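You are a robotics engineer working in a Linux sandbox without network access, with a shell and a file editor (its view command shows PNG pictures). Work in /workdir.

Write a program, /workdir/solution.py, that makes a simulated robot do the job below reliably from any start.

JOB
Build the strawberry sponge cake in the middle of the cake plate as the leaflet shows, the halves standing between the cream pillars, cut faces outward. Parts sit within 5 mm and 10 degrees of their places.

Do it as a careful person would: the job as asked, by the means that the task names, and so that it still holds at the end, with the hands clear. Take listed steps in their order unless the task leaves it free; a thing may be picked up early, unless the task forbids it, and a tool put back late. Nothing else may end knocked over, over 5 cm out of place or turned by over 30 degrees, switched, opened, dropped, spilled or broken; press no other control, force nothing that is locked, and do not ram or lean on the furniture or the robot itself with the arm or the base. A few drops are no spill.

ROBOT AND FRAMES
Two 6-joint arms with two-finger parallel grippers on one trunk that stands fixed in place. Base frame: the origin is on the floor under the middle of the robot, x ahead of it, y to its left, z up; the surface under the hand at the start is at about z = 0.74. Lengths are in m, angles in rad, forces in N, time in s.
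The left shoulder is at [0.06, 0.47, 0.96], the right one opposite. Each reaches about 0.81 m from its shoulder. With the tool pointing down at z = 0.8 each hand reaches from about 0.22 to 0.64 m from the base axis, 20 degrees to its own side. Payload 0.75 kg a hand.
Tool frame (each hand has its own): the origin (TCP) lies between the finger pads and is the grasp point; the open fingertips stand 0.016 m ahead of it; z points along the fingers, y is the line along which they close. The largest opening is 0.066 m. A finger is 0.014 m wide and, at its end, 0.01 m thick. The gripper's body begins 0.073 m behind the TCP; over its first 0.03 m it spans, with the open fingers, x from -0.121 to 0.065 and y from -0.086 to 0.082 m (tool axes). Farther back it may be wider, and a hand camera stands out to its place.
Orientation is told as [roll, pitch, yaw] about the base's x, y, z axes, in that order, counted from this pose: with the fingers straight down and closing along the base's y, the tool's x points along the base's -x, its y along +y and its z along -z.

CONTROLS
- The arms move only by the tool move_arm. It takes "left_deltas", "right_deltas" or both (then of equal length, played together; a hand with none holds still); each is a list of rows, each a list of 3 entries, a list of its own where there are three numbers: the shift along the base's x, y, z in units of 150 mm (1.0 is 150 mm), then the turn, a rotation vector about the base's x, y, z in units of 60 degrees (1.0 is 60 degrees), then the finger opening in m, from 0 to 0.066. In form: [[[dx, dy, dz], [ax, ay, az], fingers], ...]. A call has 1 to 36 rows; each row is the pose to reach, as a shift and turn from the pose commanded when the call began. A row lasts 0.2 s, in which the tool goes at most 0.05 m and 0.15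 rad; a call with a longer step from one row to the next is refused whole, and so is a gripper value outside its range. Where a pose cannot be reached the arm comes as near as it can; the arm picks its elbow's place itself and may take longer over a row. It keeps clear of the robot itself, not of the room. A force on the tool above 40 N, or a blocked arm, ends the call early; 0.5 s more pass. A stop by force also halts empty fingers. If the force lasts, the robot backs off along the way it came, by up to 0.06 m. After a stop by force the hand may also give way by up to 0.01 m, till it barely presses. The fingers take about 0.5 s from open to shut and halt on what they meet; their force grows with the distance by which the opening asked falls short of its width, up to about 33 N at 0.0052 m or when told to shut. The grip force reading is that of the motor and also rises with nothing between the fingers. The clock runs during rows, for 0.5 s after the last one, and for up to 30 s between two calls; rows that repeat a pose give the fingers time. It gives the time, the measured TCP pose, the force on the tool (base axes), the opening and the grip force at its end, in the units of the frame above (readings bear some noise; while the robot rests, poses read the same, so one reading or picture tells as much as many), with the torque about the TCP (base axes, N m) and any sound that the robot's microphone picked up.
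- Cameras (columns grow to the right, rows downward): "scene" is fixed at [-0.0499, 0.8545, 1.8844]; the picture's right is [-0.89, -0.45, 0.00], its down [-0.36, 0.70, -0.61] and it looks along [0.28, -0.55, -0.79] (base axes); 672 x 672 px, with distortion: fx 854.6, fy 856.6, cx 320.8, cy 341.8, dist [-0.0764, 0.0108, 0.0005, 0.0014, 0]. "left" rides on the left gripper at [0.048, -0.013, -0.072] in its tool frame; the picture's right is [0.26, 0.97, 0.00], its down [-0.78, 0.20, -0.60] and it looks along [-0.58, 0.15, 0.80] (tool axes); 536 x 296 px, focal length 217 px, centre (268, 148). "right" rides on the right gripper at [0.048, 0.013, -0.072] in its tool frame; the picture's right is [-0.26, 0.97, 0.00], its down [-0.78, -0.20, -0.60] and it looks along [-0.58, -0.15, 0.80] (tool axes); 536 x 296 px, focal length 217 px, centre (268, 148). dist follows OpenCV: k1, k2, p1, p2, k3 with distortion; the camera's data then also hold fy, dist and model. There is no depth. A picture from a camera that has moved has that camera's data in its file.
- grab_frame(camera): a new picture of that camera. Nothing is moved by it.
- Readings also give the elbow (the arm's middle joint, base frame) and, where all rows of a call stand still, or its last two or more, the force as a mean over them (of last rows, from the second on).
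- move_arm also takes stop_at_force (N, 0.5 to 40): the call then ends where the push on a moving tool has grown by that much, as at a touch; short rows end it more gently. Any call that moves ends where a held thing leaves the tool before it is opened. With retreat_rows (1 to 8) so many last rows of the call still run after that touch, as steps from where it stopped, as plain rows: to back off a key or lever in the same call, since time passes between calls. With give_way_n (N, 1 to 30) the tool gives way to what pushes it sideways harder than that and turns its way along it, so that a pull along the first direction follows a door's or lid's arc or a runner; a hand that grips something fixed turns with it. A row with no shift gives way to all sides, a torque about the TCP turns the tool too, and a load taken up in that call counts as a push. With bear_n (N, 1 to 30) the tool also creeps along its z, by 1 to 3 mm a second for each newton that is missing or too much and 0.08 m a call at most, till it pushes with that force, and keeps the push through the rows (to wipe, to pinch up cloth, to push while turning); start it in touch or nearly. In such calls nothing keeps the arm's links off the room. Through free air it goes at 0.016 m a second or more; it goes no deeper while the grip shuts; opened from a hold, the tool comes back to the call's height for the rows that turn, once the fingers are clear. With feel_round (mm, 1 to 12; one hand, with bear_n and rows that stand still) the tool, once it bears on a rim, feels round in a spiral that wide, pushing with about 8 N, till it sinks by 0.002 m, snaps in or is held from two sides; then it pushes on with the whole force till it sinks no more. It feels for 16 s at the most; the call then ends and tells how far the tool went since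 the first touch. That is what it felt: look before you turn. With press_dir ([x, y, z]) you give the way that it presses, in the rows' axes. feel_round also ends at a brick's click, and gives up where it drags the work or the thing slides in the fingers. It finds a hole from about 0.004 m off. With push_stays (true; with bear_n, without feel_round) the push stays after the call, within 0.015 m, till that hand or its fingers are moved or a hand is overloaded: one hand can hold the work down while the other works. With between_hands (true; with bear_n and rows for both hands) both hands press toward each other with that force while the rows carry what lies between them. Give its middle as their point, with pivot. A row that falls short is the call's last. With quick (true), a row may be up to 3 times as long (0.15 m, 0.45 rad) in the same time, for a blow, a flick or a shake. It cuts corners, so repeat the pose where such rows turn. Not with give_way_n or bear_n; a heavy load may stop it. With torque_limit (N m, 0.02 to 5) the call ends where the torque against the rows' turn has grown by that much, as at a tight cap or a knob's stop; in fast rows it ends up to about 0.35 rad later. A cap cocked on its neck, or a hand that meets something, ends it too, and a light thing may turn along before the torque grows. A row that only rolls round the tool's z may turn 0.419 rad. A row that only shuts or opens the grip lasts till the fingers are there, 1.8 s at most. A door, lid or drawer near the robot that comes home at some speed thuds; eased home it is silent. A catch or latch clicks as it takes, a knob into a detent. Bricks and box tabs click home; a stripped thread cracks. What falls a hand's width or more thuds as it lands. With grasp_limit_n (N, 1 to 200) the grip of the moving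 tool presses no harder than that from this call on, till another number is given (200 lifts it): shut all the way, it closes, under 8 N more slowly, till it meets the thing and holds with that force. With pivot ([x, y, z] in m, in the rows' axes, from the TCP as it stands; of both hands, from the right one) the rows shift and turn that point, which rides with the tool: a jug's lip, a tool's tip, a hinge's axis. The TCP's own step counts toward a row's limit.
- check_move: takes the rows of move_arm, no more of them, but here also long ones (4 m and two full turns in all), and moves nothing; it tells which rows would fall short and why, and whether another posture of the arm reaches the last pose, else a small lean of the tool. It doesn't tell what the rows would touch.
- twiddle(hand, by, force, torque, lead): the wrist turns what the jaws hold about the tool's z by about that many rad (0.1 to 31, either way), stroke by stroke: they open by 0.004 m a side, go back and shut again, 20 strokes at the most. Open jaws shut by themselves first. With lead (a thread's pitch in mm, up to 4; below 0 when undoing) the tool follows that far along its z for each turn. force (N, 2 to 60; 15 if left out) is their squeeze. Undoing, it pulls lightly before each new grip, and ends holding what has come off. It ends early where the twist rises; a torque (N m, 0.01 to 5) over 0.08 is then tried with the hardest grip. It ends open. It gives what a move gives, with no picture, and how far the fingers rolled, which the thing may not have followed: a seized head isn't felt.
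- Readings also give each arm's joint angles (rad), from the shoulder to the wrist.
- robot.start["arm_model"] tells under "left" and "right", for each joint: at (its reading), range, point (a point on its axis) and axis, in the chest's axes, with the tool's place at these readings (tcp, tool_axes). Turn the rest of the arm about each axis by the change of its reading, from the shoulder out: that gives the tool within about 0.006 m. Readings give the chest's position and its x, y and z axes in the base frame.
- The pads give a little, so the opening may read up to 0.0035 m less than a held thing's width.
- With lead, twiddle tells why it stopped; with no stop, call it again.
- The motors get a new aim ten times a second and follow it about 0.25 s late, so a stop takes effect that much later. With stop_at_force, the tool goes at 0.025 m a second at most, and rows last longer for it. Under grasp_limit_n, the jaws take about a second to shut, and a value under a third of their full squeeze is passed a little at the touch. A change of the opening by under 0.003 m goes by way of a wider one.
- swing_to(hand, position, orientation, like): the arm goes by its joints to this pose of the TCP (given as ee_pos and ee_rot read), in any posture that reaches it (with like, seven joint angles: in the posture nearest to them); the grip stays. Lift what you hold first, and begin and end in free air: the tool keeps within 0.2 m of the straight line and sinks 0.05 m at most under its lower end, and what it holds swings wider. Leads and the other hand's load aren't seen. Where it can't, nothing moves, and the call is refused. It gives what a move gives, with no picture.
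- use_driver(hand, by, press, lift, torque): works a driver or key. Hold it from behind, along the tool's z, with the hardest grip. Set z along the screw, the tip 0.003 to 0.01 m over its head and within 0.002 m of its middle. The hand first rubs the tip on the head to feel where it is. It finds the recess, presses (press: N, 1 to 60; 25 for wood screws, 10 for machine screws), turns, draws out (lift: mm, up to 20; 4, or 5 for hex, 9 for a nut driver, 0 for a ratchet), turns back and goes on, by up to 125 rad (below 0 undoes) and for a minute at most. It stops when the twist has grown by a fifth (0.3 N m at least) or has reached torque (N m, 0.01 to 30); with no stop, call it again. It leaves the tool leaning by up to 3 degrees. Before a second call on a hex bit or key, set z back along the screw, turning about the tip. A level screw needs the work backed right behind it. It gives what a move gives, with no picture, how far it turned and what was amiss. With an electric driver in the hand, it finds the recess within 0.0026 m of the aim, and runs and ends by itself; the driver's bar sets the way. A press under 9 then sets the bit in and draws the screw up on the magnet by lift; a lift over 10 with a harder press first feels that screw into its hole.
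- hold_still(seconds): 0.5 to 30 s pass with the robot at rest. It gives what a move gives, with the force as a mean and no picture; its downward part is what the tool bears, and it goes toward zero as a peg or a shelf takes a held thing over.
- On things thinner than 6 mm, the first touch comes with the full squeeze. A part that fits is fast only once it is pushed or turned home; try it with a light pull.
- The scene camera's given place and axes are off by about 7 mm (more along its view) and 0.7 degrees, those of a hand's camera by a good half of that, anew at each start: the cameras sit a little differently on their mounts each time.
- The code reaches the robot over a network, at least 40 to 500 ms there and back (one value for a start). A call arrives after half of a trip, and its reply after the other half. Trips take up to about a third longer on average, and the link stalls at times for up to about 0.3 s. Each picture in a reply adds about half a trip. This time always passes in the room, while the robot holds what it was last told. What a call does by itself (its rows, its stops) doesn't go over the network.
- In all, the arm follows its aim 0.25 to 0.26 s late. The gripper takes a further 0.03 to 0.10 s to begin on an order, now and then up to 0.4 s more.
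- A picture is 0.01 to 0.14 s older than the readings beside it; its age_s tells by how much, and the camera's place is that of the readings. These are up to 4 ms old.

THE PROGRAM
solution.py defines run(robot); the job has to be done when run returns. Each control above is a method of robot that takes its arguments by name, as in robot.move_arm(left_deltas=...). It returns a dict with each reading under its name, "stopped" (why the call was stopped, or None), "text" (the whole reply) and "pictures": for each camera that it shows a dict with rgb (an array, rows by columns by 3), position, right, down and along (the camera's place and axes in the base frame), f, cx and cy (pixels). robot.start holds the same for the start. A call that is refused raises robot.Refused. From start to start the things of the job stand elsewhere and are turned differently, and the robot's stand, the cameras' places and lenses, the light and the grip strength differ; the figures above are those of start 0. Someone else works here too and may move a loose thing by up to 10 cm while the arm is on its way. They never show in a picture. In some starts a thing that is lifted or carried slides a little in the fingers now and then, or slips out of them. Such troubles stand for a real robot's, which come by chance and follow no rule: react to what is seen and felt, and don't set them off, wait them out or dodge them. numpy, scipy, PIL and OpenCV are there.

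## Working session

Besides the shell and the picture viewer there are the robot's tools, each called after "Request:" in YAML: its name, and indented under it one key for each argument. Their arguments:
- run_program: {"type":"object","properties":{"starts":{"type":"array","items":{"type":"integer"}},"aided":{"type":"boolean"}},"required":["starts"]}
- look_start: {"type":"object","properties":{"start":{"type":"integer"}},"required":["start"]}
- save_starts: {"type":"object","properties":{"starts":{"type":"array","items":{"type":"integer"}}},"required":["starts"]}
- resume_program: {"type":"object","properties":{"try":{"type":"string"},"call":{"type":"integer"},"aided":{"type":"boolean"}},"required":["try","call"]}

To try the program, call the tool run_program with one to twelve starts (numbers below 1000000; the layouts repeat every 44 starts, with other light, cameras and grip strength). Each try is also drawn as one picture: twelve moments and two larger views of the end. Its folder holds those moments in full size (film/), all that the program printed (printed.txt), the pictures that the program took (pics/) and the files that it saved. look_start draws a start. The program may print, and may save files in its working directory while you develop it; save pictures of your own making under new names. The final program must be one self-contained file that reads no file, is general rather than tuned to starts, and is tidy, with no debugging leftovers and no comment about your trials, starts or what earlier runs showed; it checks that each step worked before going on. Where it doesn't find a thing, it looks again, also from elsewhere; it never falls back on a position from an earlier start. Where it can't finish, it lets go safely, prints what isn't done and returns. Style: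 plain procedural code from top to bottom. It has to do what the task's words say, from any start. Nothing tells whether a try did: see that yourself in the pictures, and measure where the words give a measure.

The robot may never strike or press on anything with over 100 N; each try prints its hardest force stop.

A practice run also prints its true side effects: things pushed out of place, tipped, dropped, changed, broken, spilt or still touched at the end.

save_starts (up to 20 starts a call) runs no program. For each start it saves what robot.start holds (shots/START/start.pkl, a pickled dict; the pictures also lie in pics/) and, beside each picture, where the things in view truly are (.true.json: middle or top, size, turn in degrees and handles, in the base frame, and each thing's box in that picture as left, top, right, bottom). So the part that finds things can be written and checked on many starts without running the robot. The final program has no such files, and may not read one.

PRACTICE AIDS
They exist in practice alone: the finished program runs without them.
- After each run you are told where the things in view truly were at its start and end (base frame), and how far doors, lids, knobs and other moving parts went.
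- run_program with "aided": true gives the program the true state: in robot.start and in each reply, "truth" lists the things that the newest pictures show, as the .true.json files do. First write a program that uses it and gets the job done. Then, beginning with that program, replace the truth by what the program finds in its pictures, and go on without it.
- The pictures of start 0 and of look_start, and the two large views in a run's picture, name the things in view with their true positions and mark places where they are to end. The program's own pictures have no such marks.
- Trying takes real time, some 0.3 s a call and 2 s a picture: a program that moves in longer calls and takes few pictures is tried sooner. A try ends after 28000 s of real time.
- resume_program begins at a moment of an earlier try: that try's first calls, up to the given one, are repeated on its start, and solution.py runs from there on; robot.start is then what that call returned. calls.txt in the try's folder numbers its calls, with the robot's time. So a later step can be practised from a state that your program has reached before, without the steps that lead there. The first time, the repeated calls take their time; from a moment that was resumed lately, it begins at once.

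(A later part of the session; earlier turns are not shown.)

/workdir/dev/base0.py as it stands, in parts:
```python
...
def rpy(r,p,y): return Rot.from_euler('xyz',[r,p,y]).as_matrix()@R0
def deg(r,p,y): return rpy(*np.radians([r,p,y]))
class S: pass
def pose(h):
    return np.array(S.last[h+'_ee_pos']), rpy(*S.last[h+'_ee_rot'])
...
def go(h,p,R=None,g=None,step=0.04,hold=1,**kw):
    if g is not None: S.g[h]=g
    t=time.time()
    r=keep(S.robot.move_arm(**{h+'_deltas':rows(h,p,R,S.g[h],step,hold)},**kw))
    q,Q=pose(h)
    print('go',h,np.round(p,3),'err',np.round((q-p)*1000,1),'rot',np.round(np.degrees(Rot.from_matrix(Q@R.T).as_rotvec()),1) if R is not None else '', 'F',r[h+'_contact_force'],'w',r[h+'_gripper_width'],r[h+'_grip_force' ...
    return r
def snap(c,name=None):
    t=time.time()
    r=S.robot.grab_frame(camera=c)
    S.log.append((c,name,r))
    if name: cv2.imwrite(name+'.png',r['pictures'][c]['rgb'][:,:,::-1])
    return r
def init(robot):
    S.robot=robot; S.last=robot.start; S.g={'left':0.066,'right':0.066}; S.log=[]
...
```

View /workdir/view/a.png

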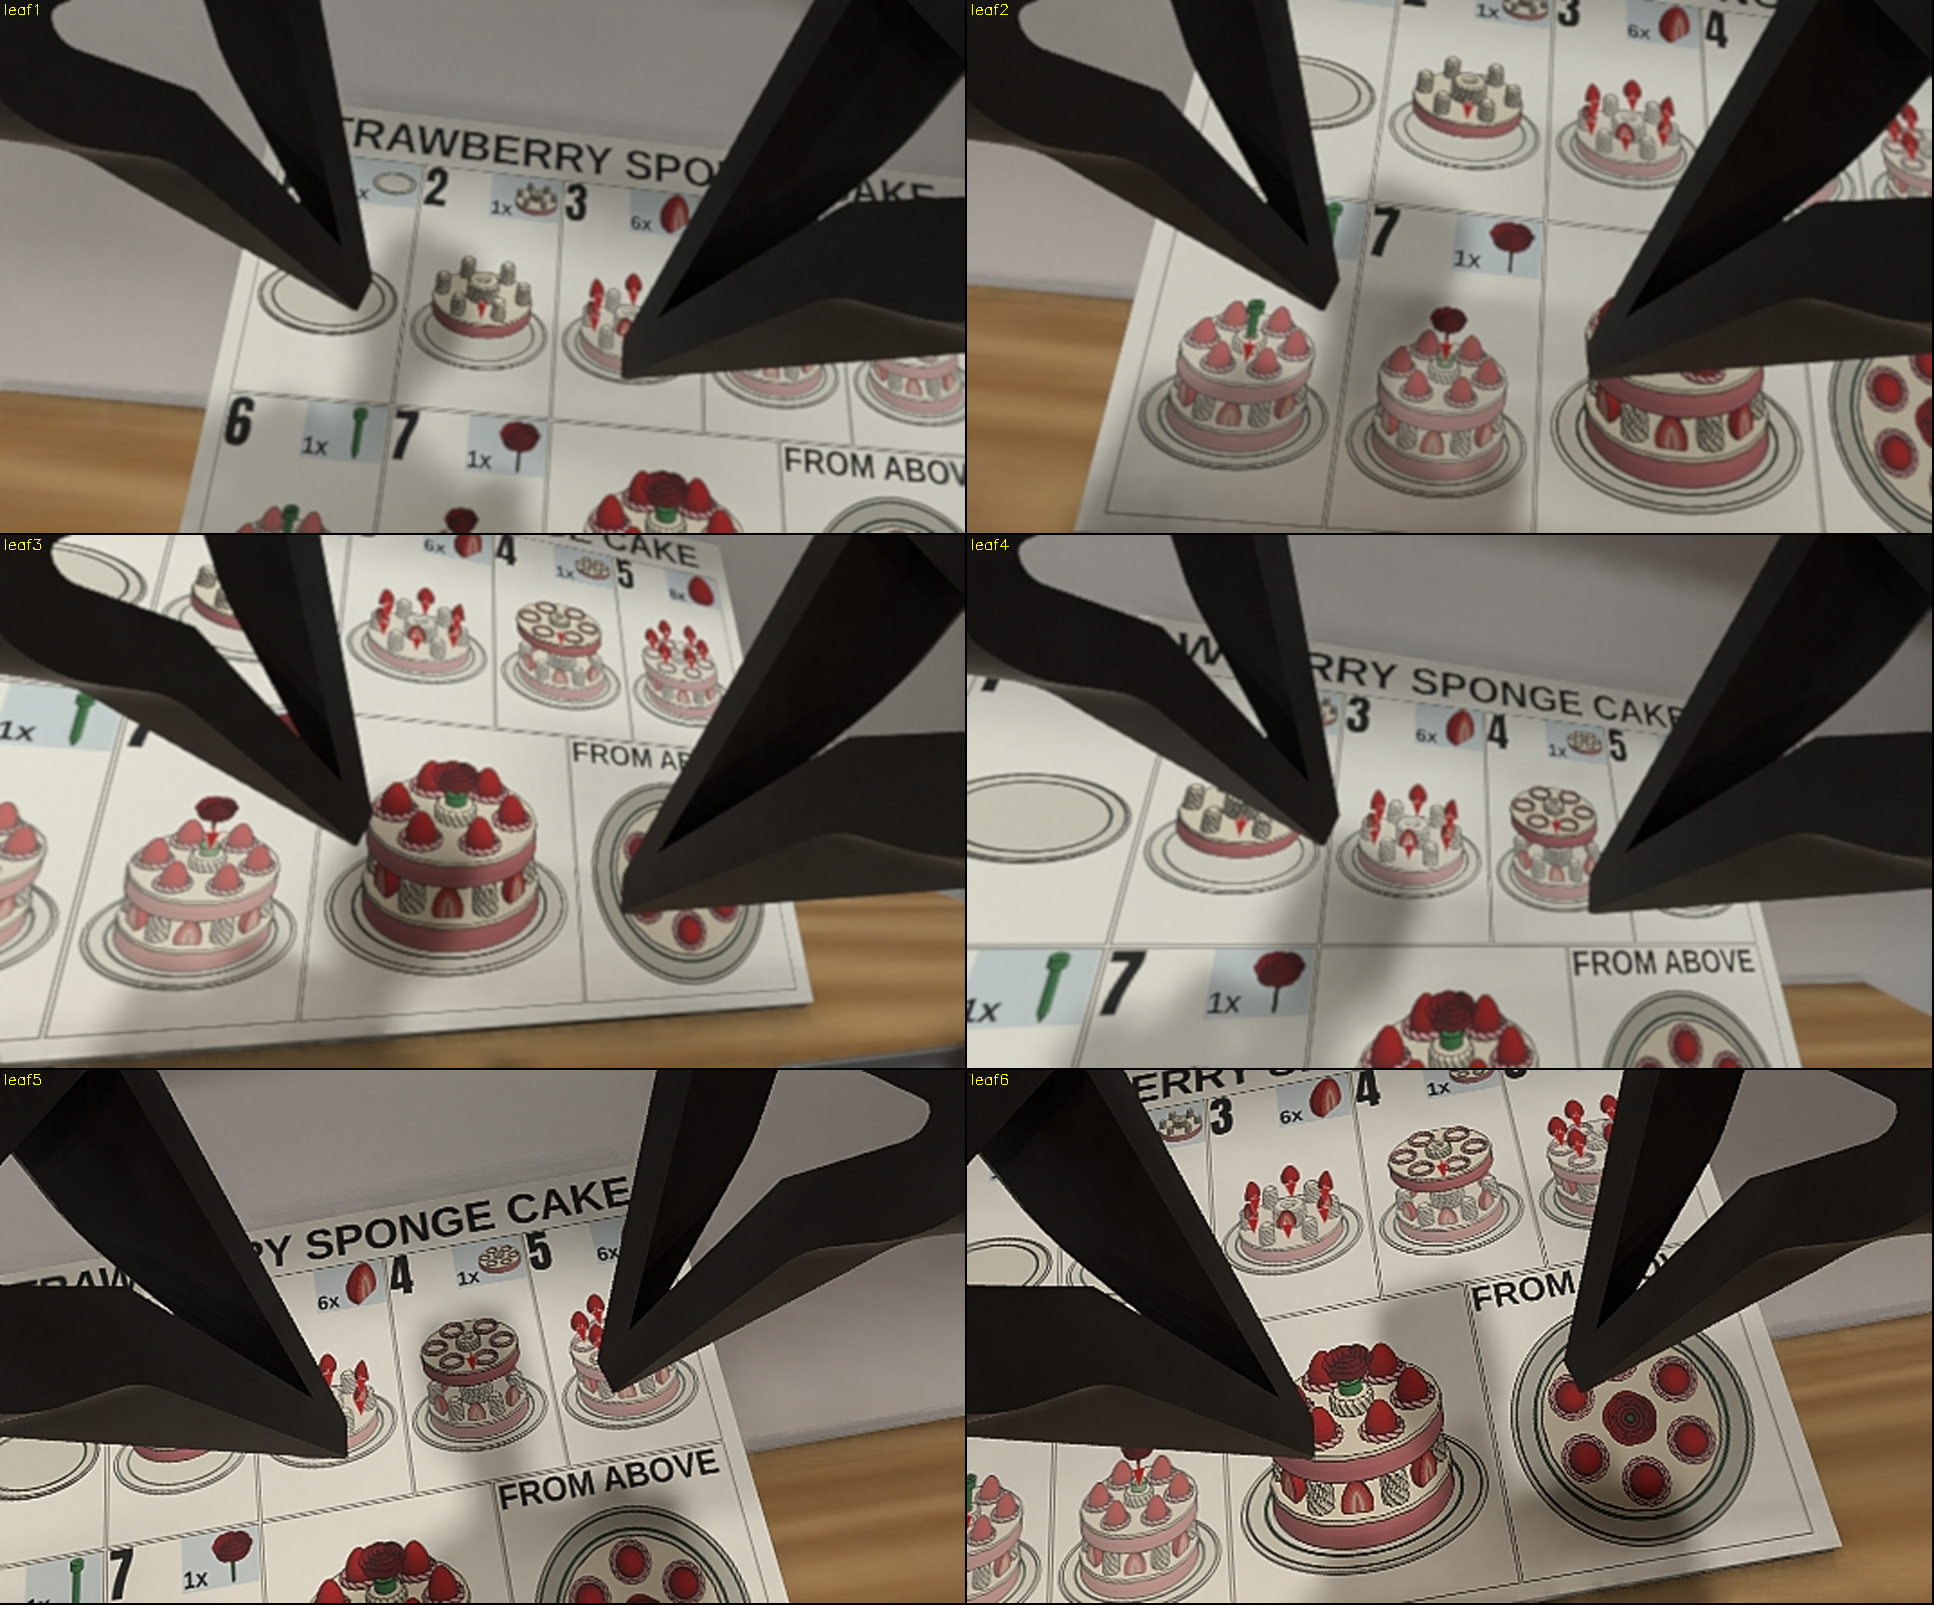

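View /workdir/view/b.png

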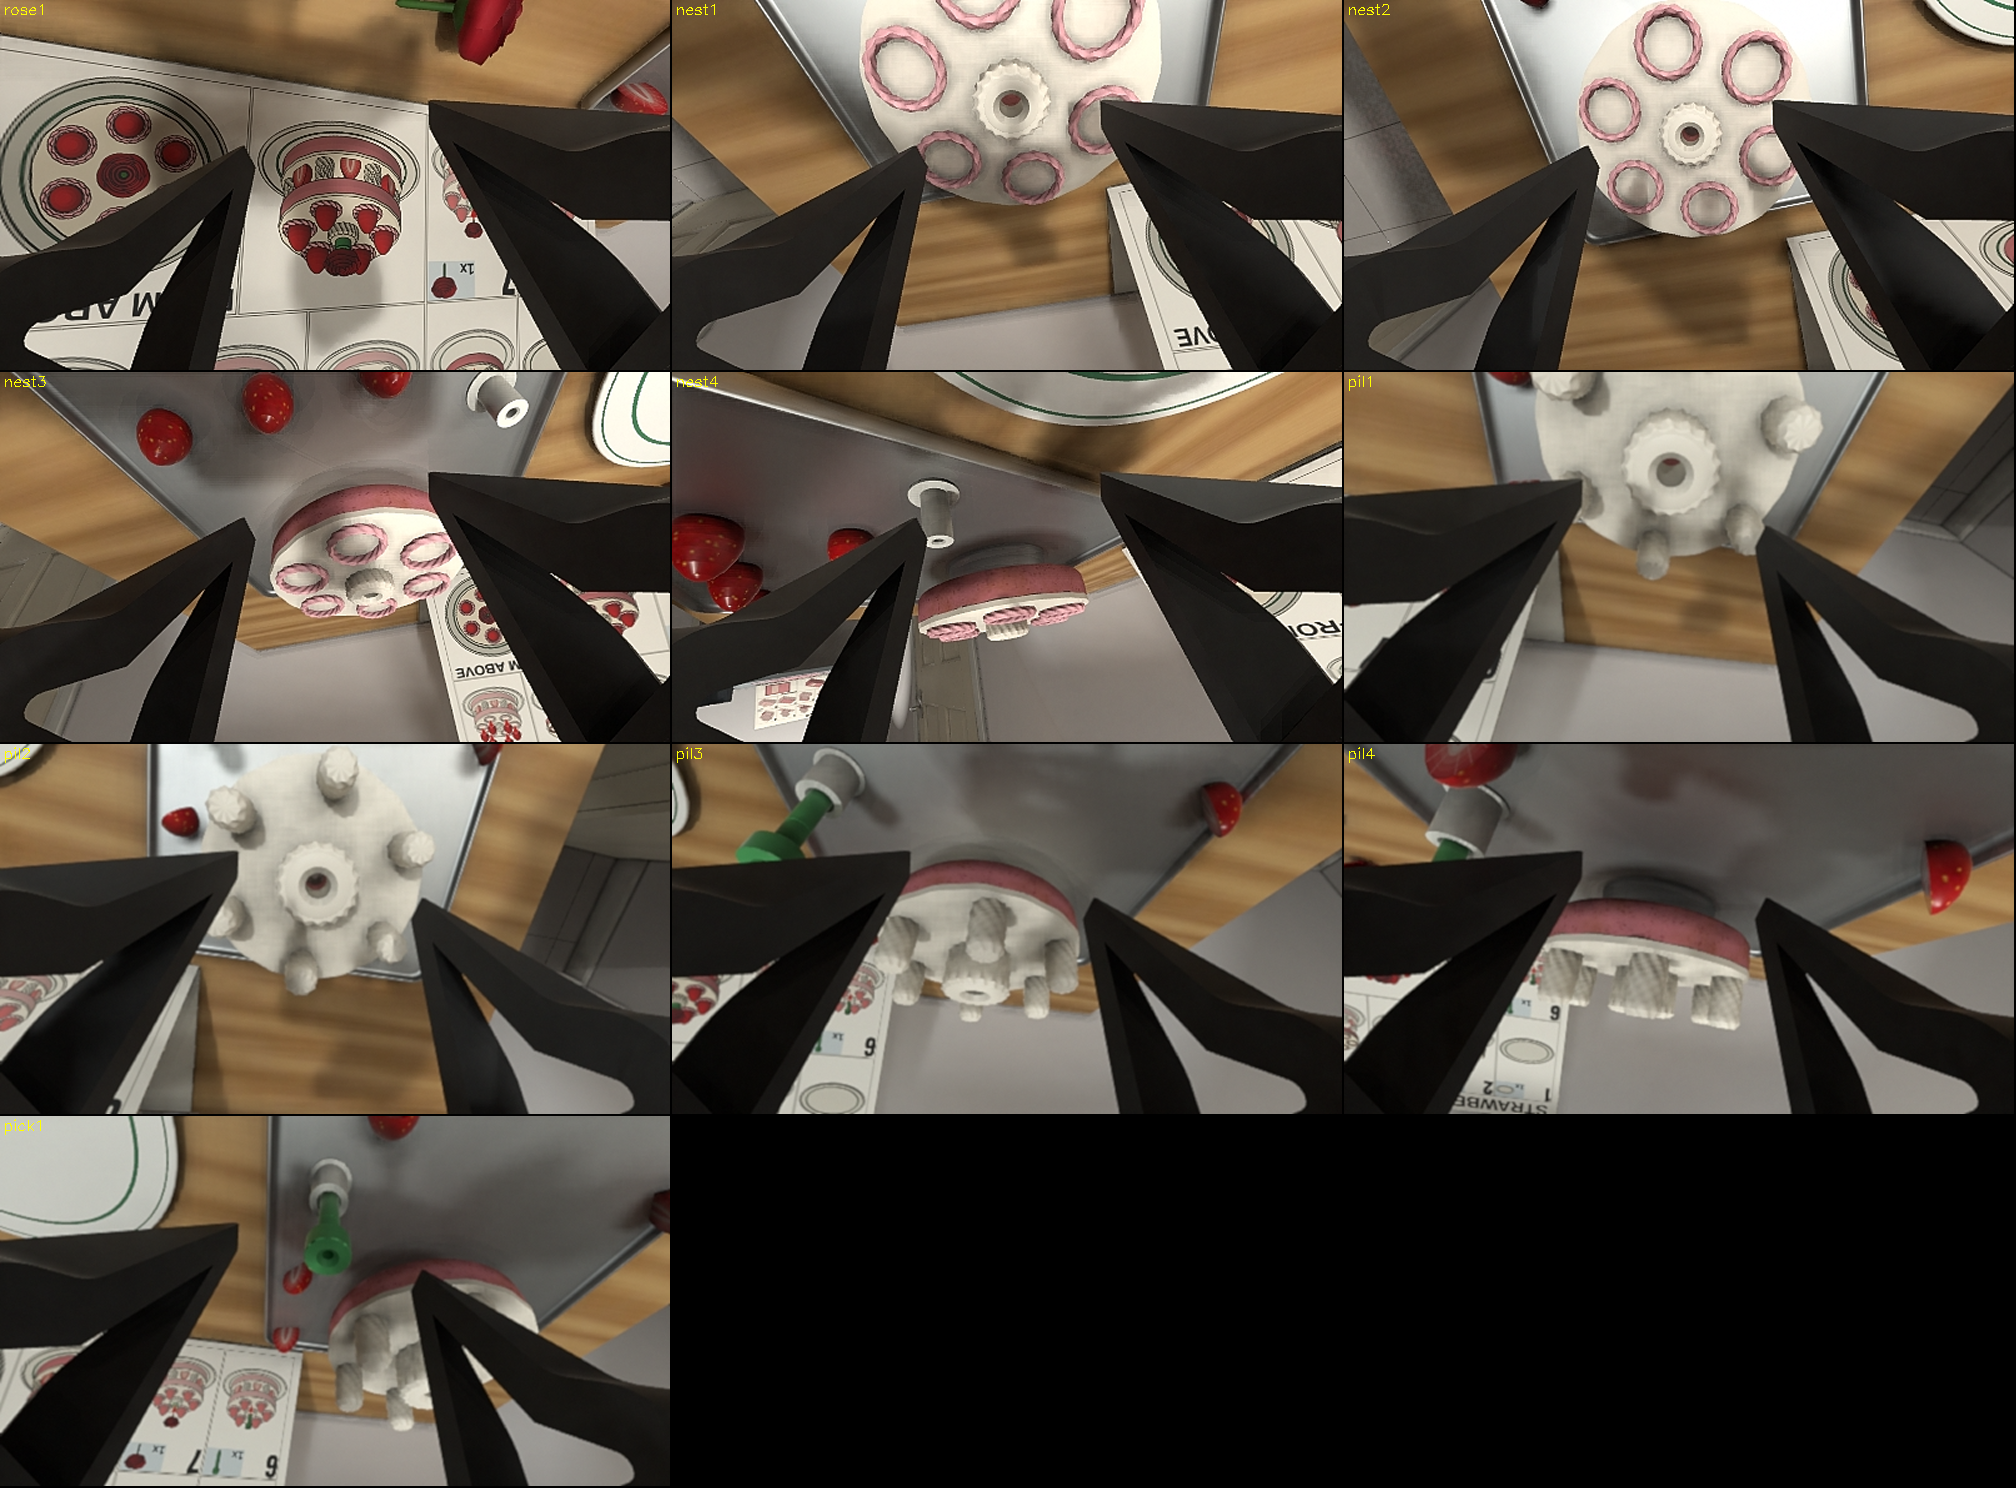

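Request:
save_starts:
  starts: [20,21,22,23,24,25,26,27,28,29,30,31,32,33]

```text
shots/20: start.pkl, pics/000_scene.true.json, pics/000_right.true.json, pics/000_left.true.json
shots/21: start.pkl, pics/000_scene.true.json, pics/000_right.true.json, pics/000_left.true.json
shots/22: start.pkl, pics/000_scene.true.json, pics/000_right.true.json, pics/000_left.true.json
shots/23: start.pkl, pics/000_scene.true.json, pics/000_right.true.json, pics/000_left.true.json
shots/24: start.pkl, pics/000_scene.true.json, pics/000_right.true.json, pics/000_left.true.json
shots/25: start.pkl, pics/000_scene.true.json, pics/000_right.true.json, pics/000_left.true.json
shots/26: start.pkl, pics/000_scene.true.json, pics/000_right.true.json, pics/000_left.true.json
shots/27: start.pkl, pics/000_scene.true.json, pics/000_right.true.json, pics/000_left.true.json
shots/28: start.pkl, pics/000_scene.true.json, pics/000_right.true.json, pics/000_left.true.json
shots/29: start.pkl, pics/000_scene.true.json, pics/000_right.true.json, pics/000_left.true.json
shots/30: start.pkl, pics/000_scene.true.json, pics/000_right.true.json, pics/000_left.true.json
shots/31: start.pkl, pics/000_scene.true.json, pics/000_right.true.json, pics/000_left.true.json
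shots/32: start.pkl, pics/000_scene.true.json, pics/000_right.true.json, pics/000_left.true.json
shots/33: start.pkl, pics/000_scene.true.json, pics/000_right.true.json, pics/000_left.true.json
```

```bash
cd /workdir; cat > dev/lay.py <<'E'
import json,pickle,numpy as np,cv2
def things(i):
    th={}
    for c in ['scene','left','right']:
        for t in json.load(open(f'/workdir/shots/{i}/pics/000_{c}.true.json'))['things']:
            th[(t['name'],tuple(t['centre']))]=t
    return list(th.values())
def start(i): return pickle.load(open(f'/workdir/shots/{i}/start.pkl','rb'))
E
python3 - <<'E'
import sys; sys.path.insert(0,'dev')
from lay import *
L=np.array([.06,.47]);R=np.array([.06,-.47])
for i in range(34):
    th=things(i); g=lambda n:[np.array(t['centre'][:2]) for t in th if t['name']==n]
    d=lambda n,s:np.round(sorted([np.linalg.norm(p-s) for p in g(n)]),2)
    print(i,g('cake plate')[0],'plate',d('cake plate',L),d('cake plate',R),'pil',d('pillared sponge',L),'nest',d('nested sponge',R),'halves',d('strawberry half',L)[[0,-1]],len(g('strawberry half')),'ber',d('hulled strawberry',R)[[0,-1]],[(t['centre'],t['yaw'],t['tilt']) for t in th if t['name']=='sugar rose'],set(t['name'] for t in th if t['tilt']>3))
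E
```

```text
0 [0.454 0.   ] plate [0.61] [0.61] pil [0.54] nest [0.54] halves [0.27 0.58] 6 ber [0.32 0.43] [] set()
1 [ 0.49  -0.031] plate [0.66] [0.61] pil [0.56] nest [0.53] halves [0.31 0.6 ] 6 ber [0.3  0.41] [] set()
2 [0.487 0.009] plate [0.63] [0.64] pil [0.55] nest [0.55] halves [0.27 0.43] 6 ber [0.33 0.45] [] set()
3 [0.399 0.007] plate [0.57] [0.59] pil [0.5] nest [0.51] halves [0.2  0.67] 6 ber [0.29 0.42] [] set()
4 [0.517 0.064] plate [0.61] [0.7] pil [0.58] nest [0.62] halves [0.35 0.61] 6 ber [0.4  0.52] [] set()
5 [0.367 0.014] plate [0.55] [0.57] pil [0.45] nest [0.46] halves [0.23 0.57] 6 ber [0.24 0.37] [] set()
6 [ 0.489 -0.058] plate [0.68] [0.59] pil [0.6] nest [0.58] halves [0.35 0.64] 6 ber [0.36 0.48] [] set()
7 [ 0.451 -0.014] plate [0.62] [0.6] pil [0.54] nest [0.55] halves [0.29 0.69] 6 ber [0.34 0.44] [] set()
8 [ 0.483 -0.058] plate [0.68] [0.59] pil [0.58] nest [0.52] halves [0.41 0.53] 5 ber [0.31 0.4 ] [([0.379, -0.267, 0.757], 44.0, 64)] {'sugar rose'}
9 [0.498 0.092] plate [0.58] [0.71] pil [0.54] nest [0.56] halves [0.3  0.48] 6 ber [0.34 0.46] [] set()
10 [0.457 0.016] plate [0.6] [0.63] pil [0.55] nest [0.52] halves [0.28 0.43] 6 ber [0.31 0.41] [] set()
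11 [0.42 0.01] plate [0.58] [0.6] pil [0.5] nest [0.51] halves [0.24 0.65] 6 ber [0.28 0.4 ] [] set()
12 [0.551 0.045] plate [0.65] [0.71] pil [0.54] nest [0.57] halves [0.28 0.62] 6 ber [0.35 0.47] [] set()
13 [0.462 0.049] plate [0.58] [0.66] pil [0.55] nest [0.55] halves [0.33 0.64] 6 ber [0.33 0.45] [] set()
14 [ 0.566 -0.002] plate [0.69] [0.69] pil [0.64] nest [0.65] halves [0.36 0.71] 6 ber [0.43 0.54] [] set()
15 [0.626 0.067] plate [0.69] [0.78] pil [0.62] nest [0.65] halves [0.4  0.58] 6 ber [0.43 0.56] [] set()
16 [ 0.426 -0.096] plate [0.67] [0.52] pil [0.57] nest [0.52] halves [0.33 0.61] 6 ber [0.31 0.4 ] [] set()
17 [ 0.51  -0.104] plate [0.73] [0.58] pil [0.62] nest [0.57] halves [0.39 0.57] 6 ber [0.37 0.45] [] set()
18 [ 0.456 -0.035] plate [0.64] [0.59] pil [0.46] nest [0.44] halves [0.28 0.52] 6 ber [0.23 0.33] [] set()
19 [ 0.5   -0.057] plate [0.69] [0.6] pil [0.61] nest [0.57] halves [0.38 0.62] 6 ber [0.36 0.45] [] set()
20 [0.497 0.104] plate [0.57] [0.72] pil [0.53] nest [0.56] halves [0.26 0.67] 6 ber [0.34 0.47] [] set()
21 [ 0.536 -0.024] plate [0.69] [0.65] pil [0.61] nest [0.58] halves [0.33 0.6 ] 6 ber [0.37 0.45] [] set()
22 [0.428 0.011] plate [0.59] [0.61] pil [0.5] nest [0.48] halves [0.29 0.66] 6 ber [0.26 0.37] [] set()
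23 [ 0.547 -0.083] plate [0.74] [0.62] pil [0.56] nest [0.52] halves [0.32 0.51] 6 ber [0.31 0.4 ] [] set()
24 [ 0.563 -0.029] plate [0.71] [0.67] pil [0.61] nest [0.58] halves [0.4  0.52] 6 ber [0.36 0.46] [] set()
25 [0.613 0.052] plate [0.69] [0.76] pil [0.63] nest [0.66] halves [0.37 0.57] 6 ber [0.44 0.56] [] set()
26 [ 0.588 -0.021] plate [0.72] [0.69] pil [0.59] nest [0.58] halves [0.45 0.63] 6 ber [0.36 0.47] [] set()
27 [0.473 0.024] plate [0.61] [0.64] pil [0.49] nest [0.51] halves [0.27 0.62] 6 ber [0.29 0.41] [] set()
28 [0.605 0.079] plate [0.67] [0.77] pil [0.63] nest [0.66] halves [0.37 0.68] 6 ber [0.44 0.55] [] set()
29 [ 0.518 -0.119] plate [0.75] [0.58] pil [0.63] nest [0.58] halves [0.46 0.73] 6 ber [0.37 0.45] [] set()
30 [ 0.545 -0.072] plate [0.73] [0.63] pil [0.66] nest [0.62] halves [0.47 0.69] 6 ber [0.42 0.5 ] [] set()
31 [0.509 0.035] plate [0.63] [0.68] pil [0.54] nest [0.54] halves [0.27 0.5 ] 6 ber [0.33 0.44] [] set()
32 [0.535 0.04 ] plate [0.64] [0.7] pil [0.55] nest [0.56] halves [0.25 0.43] 6 ber [0.34 0.45] [] set()
33 [ 0.495 -0.033] plate [0.67] [0.62] pil [0.56] nest [0.54] halves [0.31 0.59] 6 ber [0.33 0.42] [] set()
```

```bash
cd /workdir; cat >> dev/lay.py <<'E'
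def proj(p,X):
    X=np.asarray(X,float)-p['position']; x=X@p['right']/(X@p['along']); y=X@p['down']/(X@p['along'])
    if 'dist' in p:
        k1,k2,p1,p2,k3=p['dist']; r=x*x+y*y; s=1+k1*r+k2*r*r
        x,y=x*s+2*p1*x*y+p2*(r+2*x*x),y*s+p1*(r+2*y*y)+2*p2*x*y
    return np.stack([p['cx']+p['f']*x,p['cy']+p.get('fy',p['f'])*y],-1)
def ortho(p,x0,x1,y0,y1,z,res):
    xs=np.arange(x1,x0,-res);ys=np.arange(y1,y0,-res)
    X=np.stack(np.broadcast_arrays(xs[:,None],ys[None,:],z),-1)
    uv=proj(p,X).astype(np.float32)
    return cv2.remap(p['rgb'],uv[...,0],uv[...,1],cv2.INTER_CUBIC)
E
python3 - <<'E'
import sys; sys.path.insert(0,'dev')
from lay import *
ims=[]
for i in range(34):
    p=start(i)['pictures']['scene']
    im=ortho(p,0.22,0.80,-0.58,0.32,0.75,0.00225)
    cv2.putText(im,str(i),(5,25),0,0.9,(255,255,0),2); ims.append(im)
ims.append(np.zeros_like(im))
cv2.imwrite('view/a.png',np.vstack([np.hstack(ims[k:k+5]) for k in range(0,35,5)])[:,:,::-1])
E
```

```text
(no output)
```

View /workdir/view/a.png

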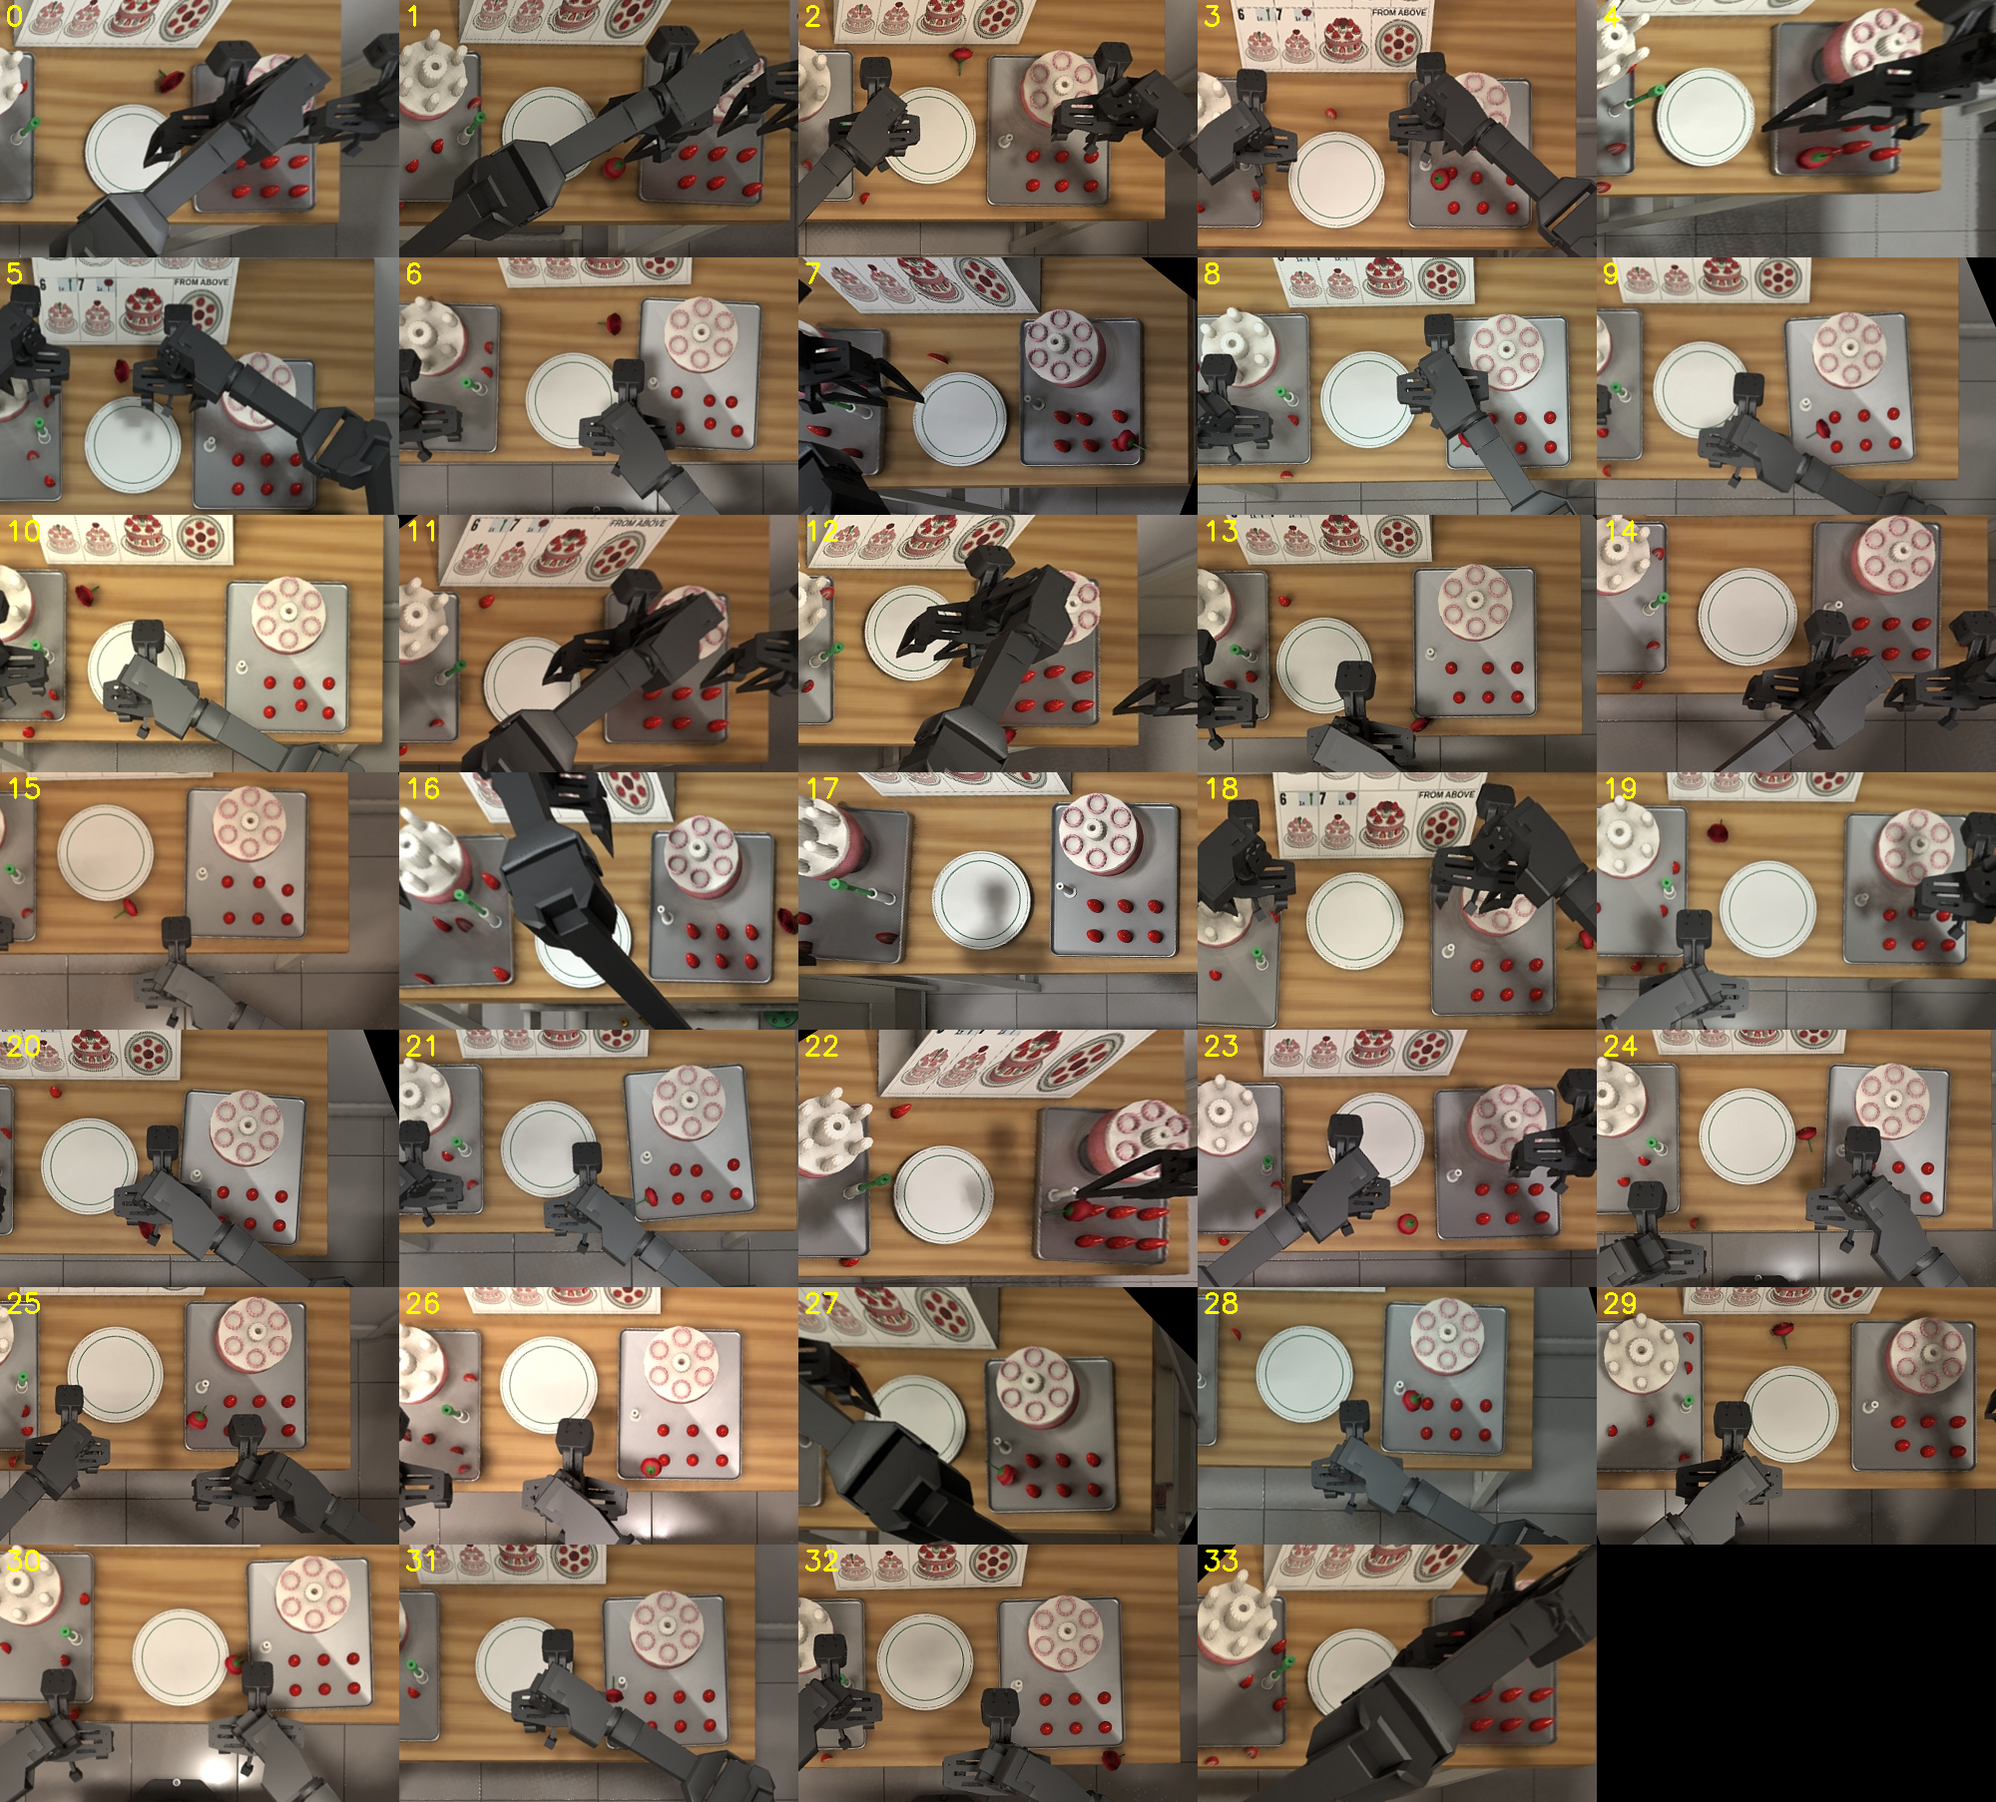

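```bash
cd /workdir; python3 - <<'E'
import sys; sys.path.insert(0,'dev')
from lay import *
exec(open('dev/base0.py').read())
for i in range(0,34,4):
    s=start(i)
    for h in ['left','right']:
        p=s['pictures'][h]; R=rpy(*s[h+'_ee_rot']); t=np.array(s[h+'_ee_pos'])
        print(i,h,p['f'],p['cx'],p['cy'],p.get('dist'),p['rgb'].shape,np.round(R.T@(p['position']-t),4),np.round(R.T@p['right'],3),np.round(R.T@p['along'],3),s[h+'_gripper_width'])
    p=s['pictures']['scene']; print('   ',p['f'],p['rgb'].shape,p.get('dist'), np.round(s['arm_model']['left']['point'][1],4),s['chest position'])
E
cat > dev/e1.py <<'E'
SH={'left':np.array([.06,.47,.96]),'right':np.array([.06,-.47,.96])}
def run(robot):
    init(robot)
    rng=np.random.default_rng(1)
    T=robot.start['truth']
    c=lambda n:np.array([t['centre'] for t in T if t['name']==n][0])
    plate,nest,pil=c('cake plate'),c('nested sponge'),c('pillared sponge')
    go('left',[0.2,0.55,1.05],deg(0,0,0))
    for h,aims in (('right',[nest,nest,(nest+plate)/2,nest+[-0.08,0,0]]),('left',[(nest+plate)/2,plate])):
        n=0
        while n<(30 if h=='right' else 14):
            aim=aims[rng.integers(len(aims))]+rng.normal(0,0.01,3)
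            rad=np.degrees(np.arctan2(*(aim-SH[h])[1::-1]))
            R=deg(0,-rng.uniform(-20,35),rad+rng.uniform(-90,90))
            d=R@np.array([-0.58,0.15 if h=='left' else -0.15,0.8])*0.9+R@np.array([0.78,0,0.6])*0.25
            p=aim-d/np.linalg.norm(d)*rng.uniform(0.17,0.3)-R@np.array([0.048,0,-0.072])
            w=p-0.2*R[:,2]
            if p[2]<0.89 or p[0]>plate[0]+0.18 or np.linalg.norm(w-SH[h])>0.59 or np.linalg.norm((w-SH[h])[:2])<0.2: continue
            go(h,p,R); r=snap(h); r['state']=S.last; n+=1
            if n%5==0:
                for dd in ([0.01,0,0],[-0.01,0,0],[0,0.01,0],[0,-0.01,0]):
                    go(h,p+dd,R); r=snap(h); r['state']=S.last
        if h=='right':
            go(h,[0.25,-0.4,1.0],deg(0,0,0)); go(h,[0.2,-0.55,1.05],deg(0,0,0)); go('left',[0.3,0.2,1.0],deg(0,0,0))
    for h in ('left','right'):
        R=deg(0,15,-40 if h=='left' else 40)
        go(h,[plate[0]-0.03,plate[1]+(0.03 if h=='left' else -0.03),1.0],R)
        go(h,[plate[0]-0.02,plate[1]+(0.02 if h=='left' else -0.02),0.80],R)
        for g in (0.066,0.05,0.04,0.03,0.02,0.01,0.0):
            go(h,pose(h)[0],R,g,hold=2); r=snap(h,f'f_{h}_{int(g*1000):02d}'); r['state']=S.last
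        go(h,[plate[0]-0.03,plate[1],0.95],R,0.066)
        go(h,[0.2,0.55 if h=='left' else -0.55,1.05],deg(0,0,0))
    pickle.dump((robot.start,S.log),open('log.pkl','wb'))
E
cat dev/base0.py dev/e1.py > solution.py
```

```text
0 left 216.9 268.0 148.0 None (296, 536, 3) [ 0.0482 -0.0122 -0.0732] [0.257 0.967 0.001] [-0.577  0.153  0.802] 0.0659
0 right 216.9 268.0 148.0 None (296, 536, 3) [ 0.0483  0.013  -0.0727] [-0.254  0.967  0.002] [-0.577 -0.154  0.802] 0.0663
    854.6 (672, 672, 3) [-0.0764  0.0108  0.0005  0.0014  0.    ] [0.06 0.47 0.  ] [-0.0001, -0.0, 0.9601]
4 left 216.9 268.0 148.0 None (296, 536, 3) [ 0.0477 -0.0123 -0.0731] [0.257 0.966 0.   ] [-0.576  0.153  0.803] 0.066
4 right 216.9 268.0 148.0 None (296, 536, 3) [ 0.0479  0.013  -0.0726] [-0.255  0.967  0.001] [-0.577 -0.152  0.802] 0.0661
    854.6 (672, 672, 3) [-0.0764  0.0108  0.0005  0.0014  0.    ] [0.06 0.47 0.  ] [0.0, -0.0001, 0.96]
8 left 216.9 268.0 148.0 None (296, 536, 3) [ 0.0487 -0.0136 -0.0731] [0.257 0.966 0.001] [-0.578  0.153  0.802] 0.0661
8 right 216.9 268.0 148.0 None (296, 536, 3) [ 0.0485  0.013  -0.0724] [-0.254  0.967  0.001] [-0.578 -0.153  0.802] 0.0658
    854.6 (672, 672, 3) [-0.0764  0.0108  0.0005  0.0014  0.    ] [0.06 0.47 0.  ] [0.0, 0.0, 0.9599]
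12 left 216.9 268.0 148.0 None (296, 536, 3) [ 0.0491 -0.0132 -0.0733] [ 0.256  0.967 -0.   ] [-0.577  0.153  0.802] 0.0661
12 right 216.9 268.0 148.0 None (296, 536, 3) [ 0.0487  0.0128 -0.0724] [-0.255  0.967 -0.   ] [-0.577 -0.152  0.803] 0.0662
    854.6 (672, 672, 3) [-0.0764  0.0108  0.0005  0.0014  0.    ] [0.06 0.47 0.  ] [0.0001, 0.0002, 0.9602]
16 left 216.9 268.0 148.0 None (296, 536, 3) [ 0.0473 -0.0129 -0.0735] [0.255 0.967 0.001] [-0.577  0.151  0.802] 0.0661
16 right 216.9 268.0 148.0 None (296, 536, 3) [ 0.0481  0.0126 -0.0724] [-0.257  0.966 -0.001] [-0.578 -0.153  0.801] 0.0662
    843.9 (672, 672, 3) [-0.0764  0.0108  0.0005  0.0014  0.    ] [0.06 0.47 0.  ] [-0.0, -0.0001, 0.9601]
20 left 216.9 268.0 148.0 None (296, 536, 3) [ 0.0479 -0.0126 -0.0729] [0.258 0.966 0.   ] [-0.576  0.154  0.803] 0.066
20 right 216.9 268.0 148.0 None (296, 536, 3) [ 0.0481  0.013  -0.0728] [-0.256  0.967  0.001] [-0.576 -0.153  0.803] 0.066
    624.5 (672, 672, 3) [-0.0764  0.0108  0.0005  0.0014  0.    ] [0.06 0.47 0.  ] [0.0001, 0.0001, 0.9599]
24 left 216.9 268.0 148.0 None (296, 536, 3) [ 0.0491 -0.0128 -0.0729] [ 0.255  0.967 -0.001] [-0.577  0.153  0.802] 0.0662
24 right 216.9 268.0 148.0 None (296, 536, 3) [ 0.0482  0.0128 -0.0727] [-0.256  0.967 -0.001] [-0.576 -0.151  0.803] 0.066
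    596.8 (672, 672, 3) [-0.0764  0.0108  0.0005  0.0014  0.    ] [0.06 0.47 0.  ] [-0.0001, -0.0001, 0.96]
28 left 216.9 268.0 148.0 None (296, 536, 3) [ 0.0476 -0.0129 -0.0734] [0.256 0.967 0.   ] [-0.576  0.153  0.803] 0.0658
28 right 216.9 268.0 148.0 None (296, 536, 3) [ 0.048   0.0124 -0.0726] [-0.254  0.967 -0.001] [-0.577 -0.151  0.803] 0.0659
    725.8 (672, 672, 3) [-0.0764  0.0108  0.0005  0.0014  0.    ] [0.06 0.47 0.  ] [-0.0001, -0.0, 0.96]
32 left 216.9 268.0 148.0 None (296, 536, 3) [ 0.0487 -0.0122 -0.073 ] [0.255 0.967 0.002] [-0.576  0.151  0.803] 0.0662
32 right 216.9 268.0 148.0 None (296, 536, 3) [ 0.0481  0.0129 -0.0725] [-0.257  0.966  0.002] [-0.575 -0.155  0.803] 0.0659
    561.6 (672, 672, 3) [-0.0764  0.0108  0.0005  0.0014  0.    ] [0.06 0.47 0.  ] [-0.0, 0.0, 0.96]
```

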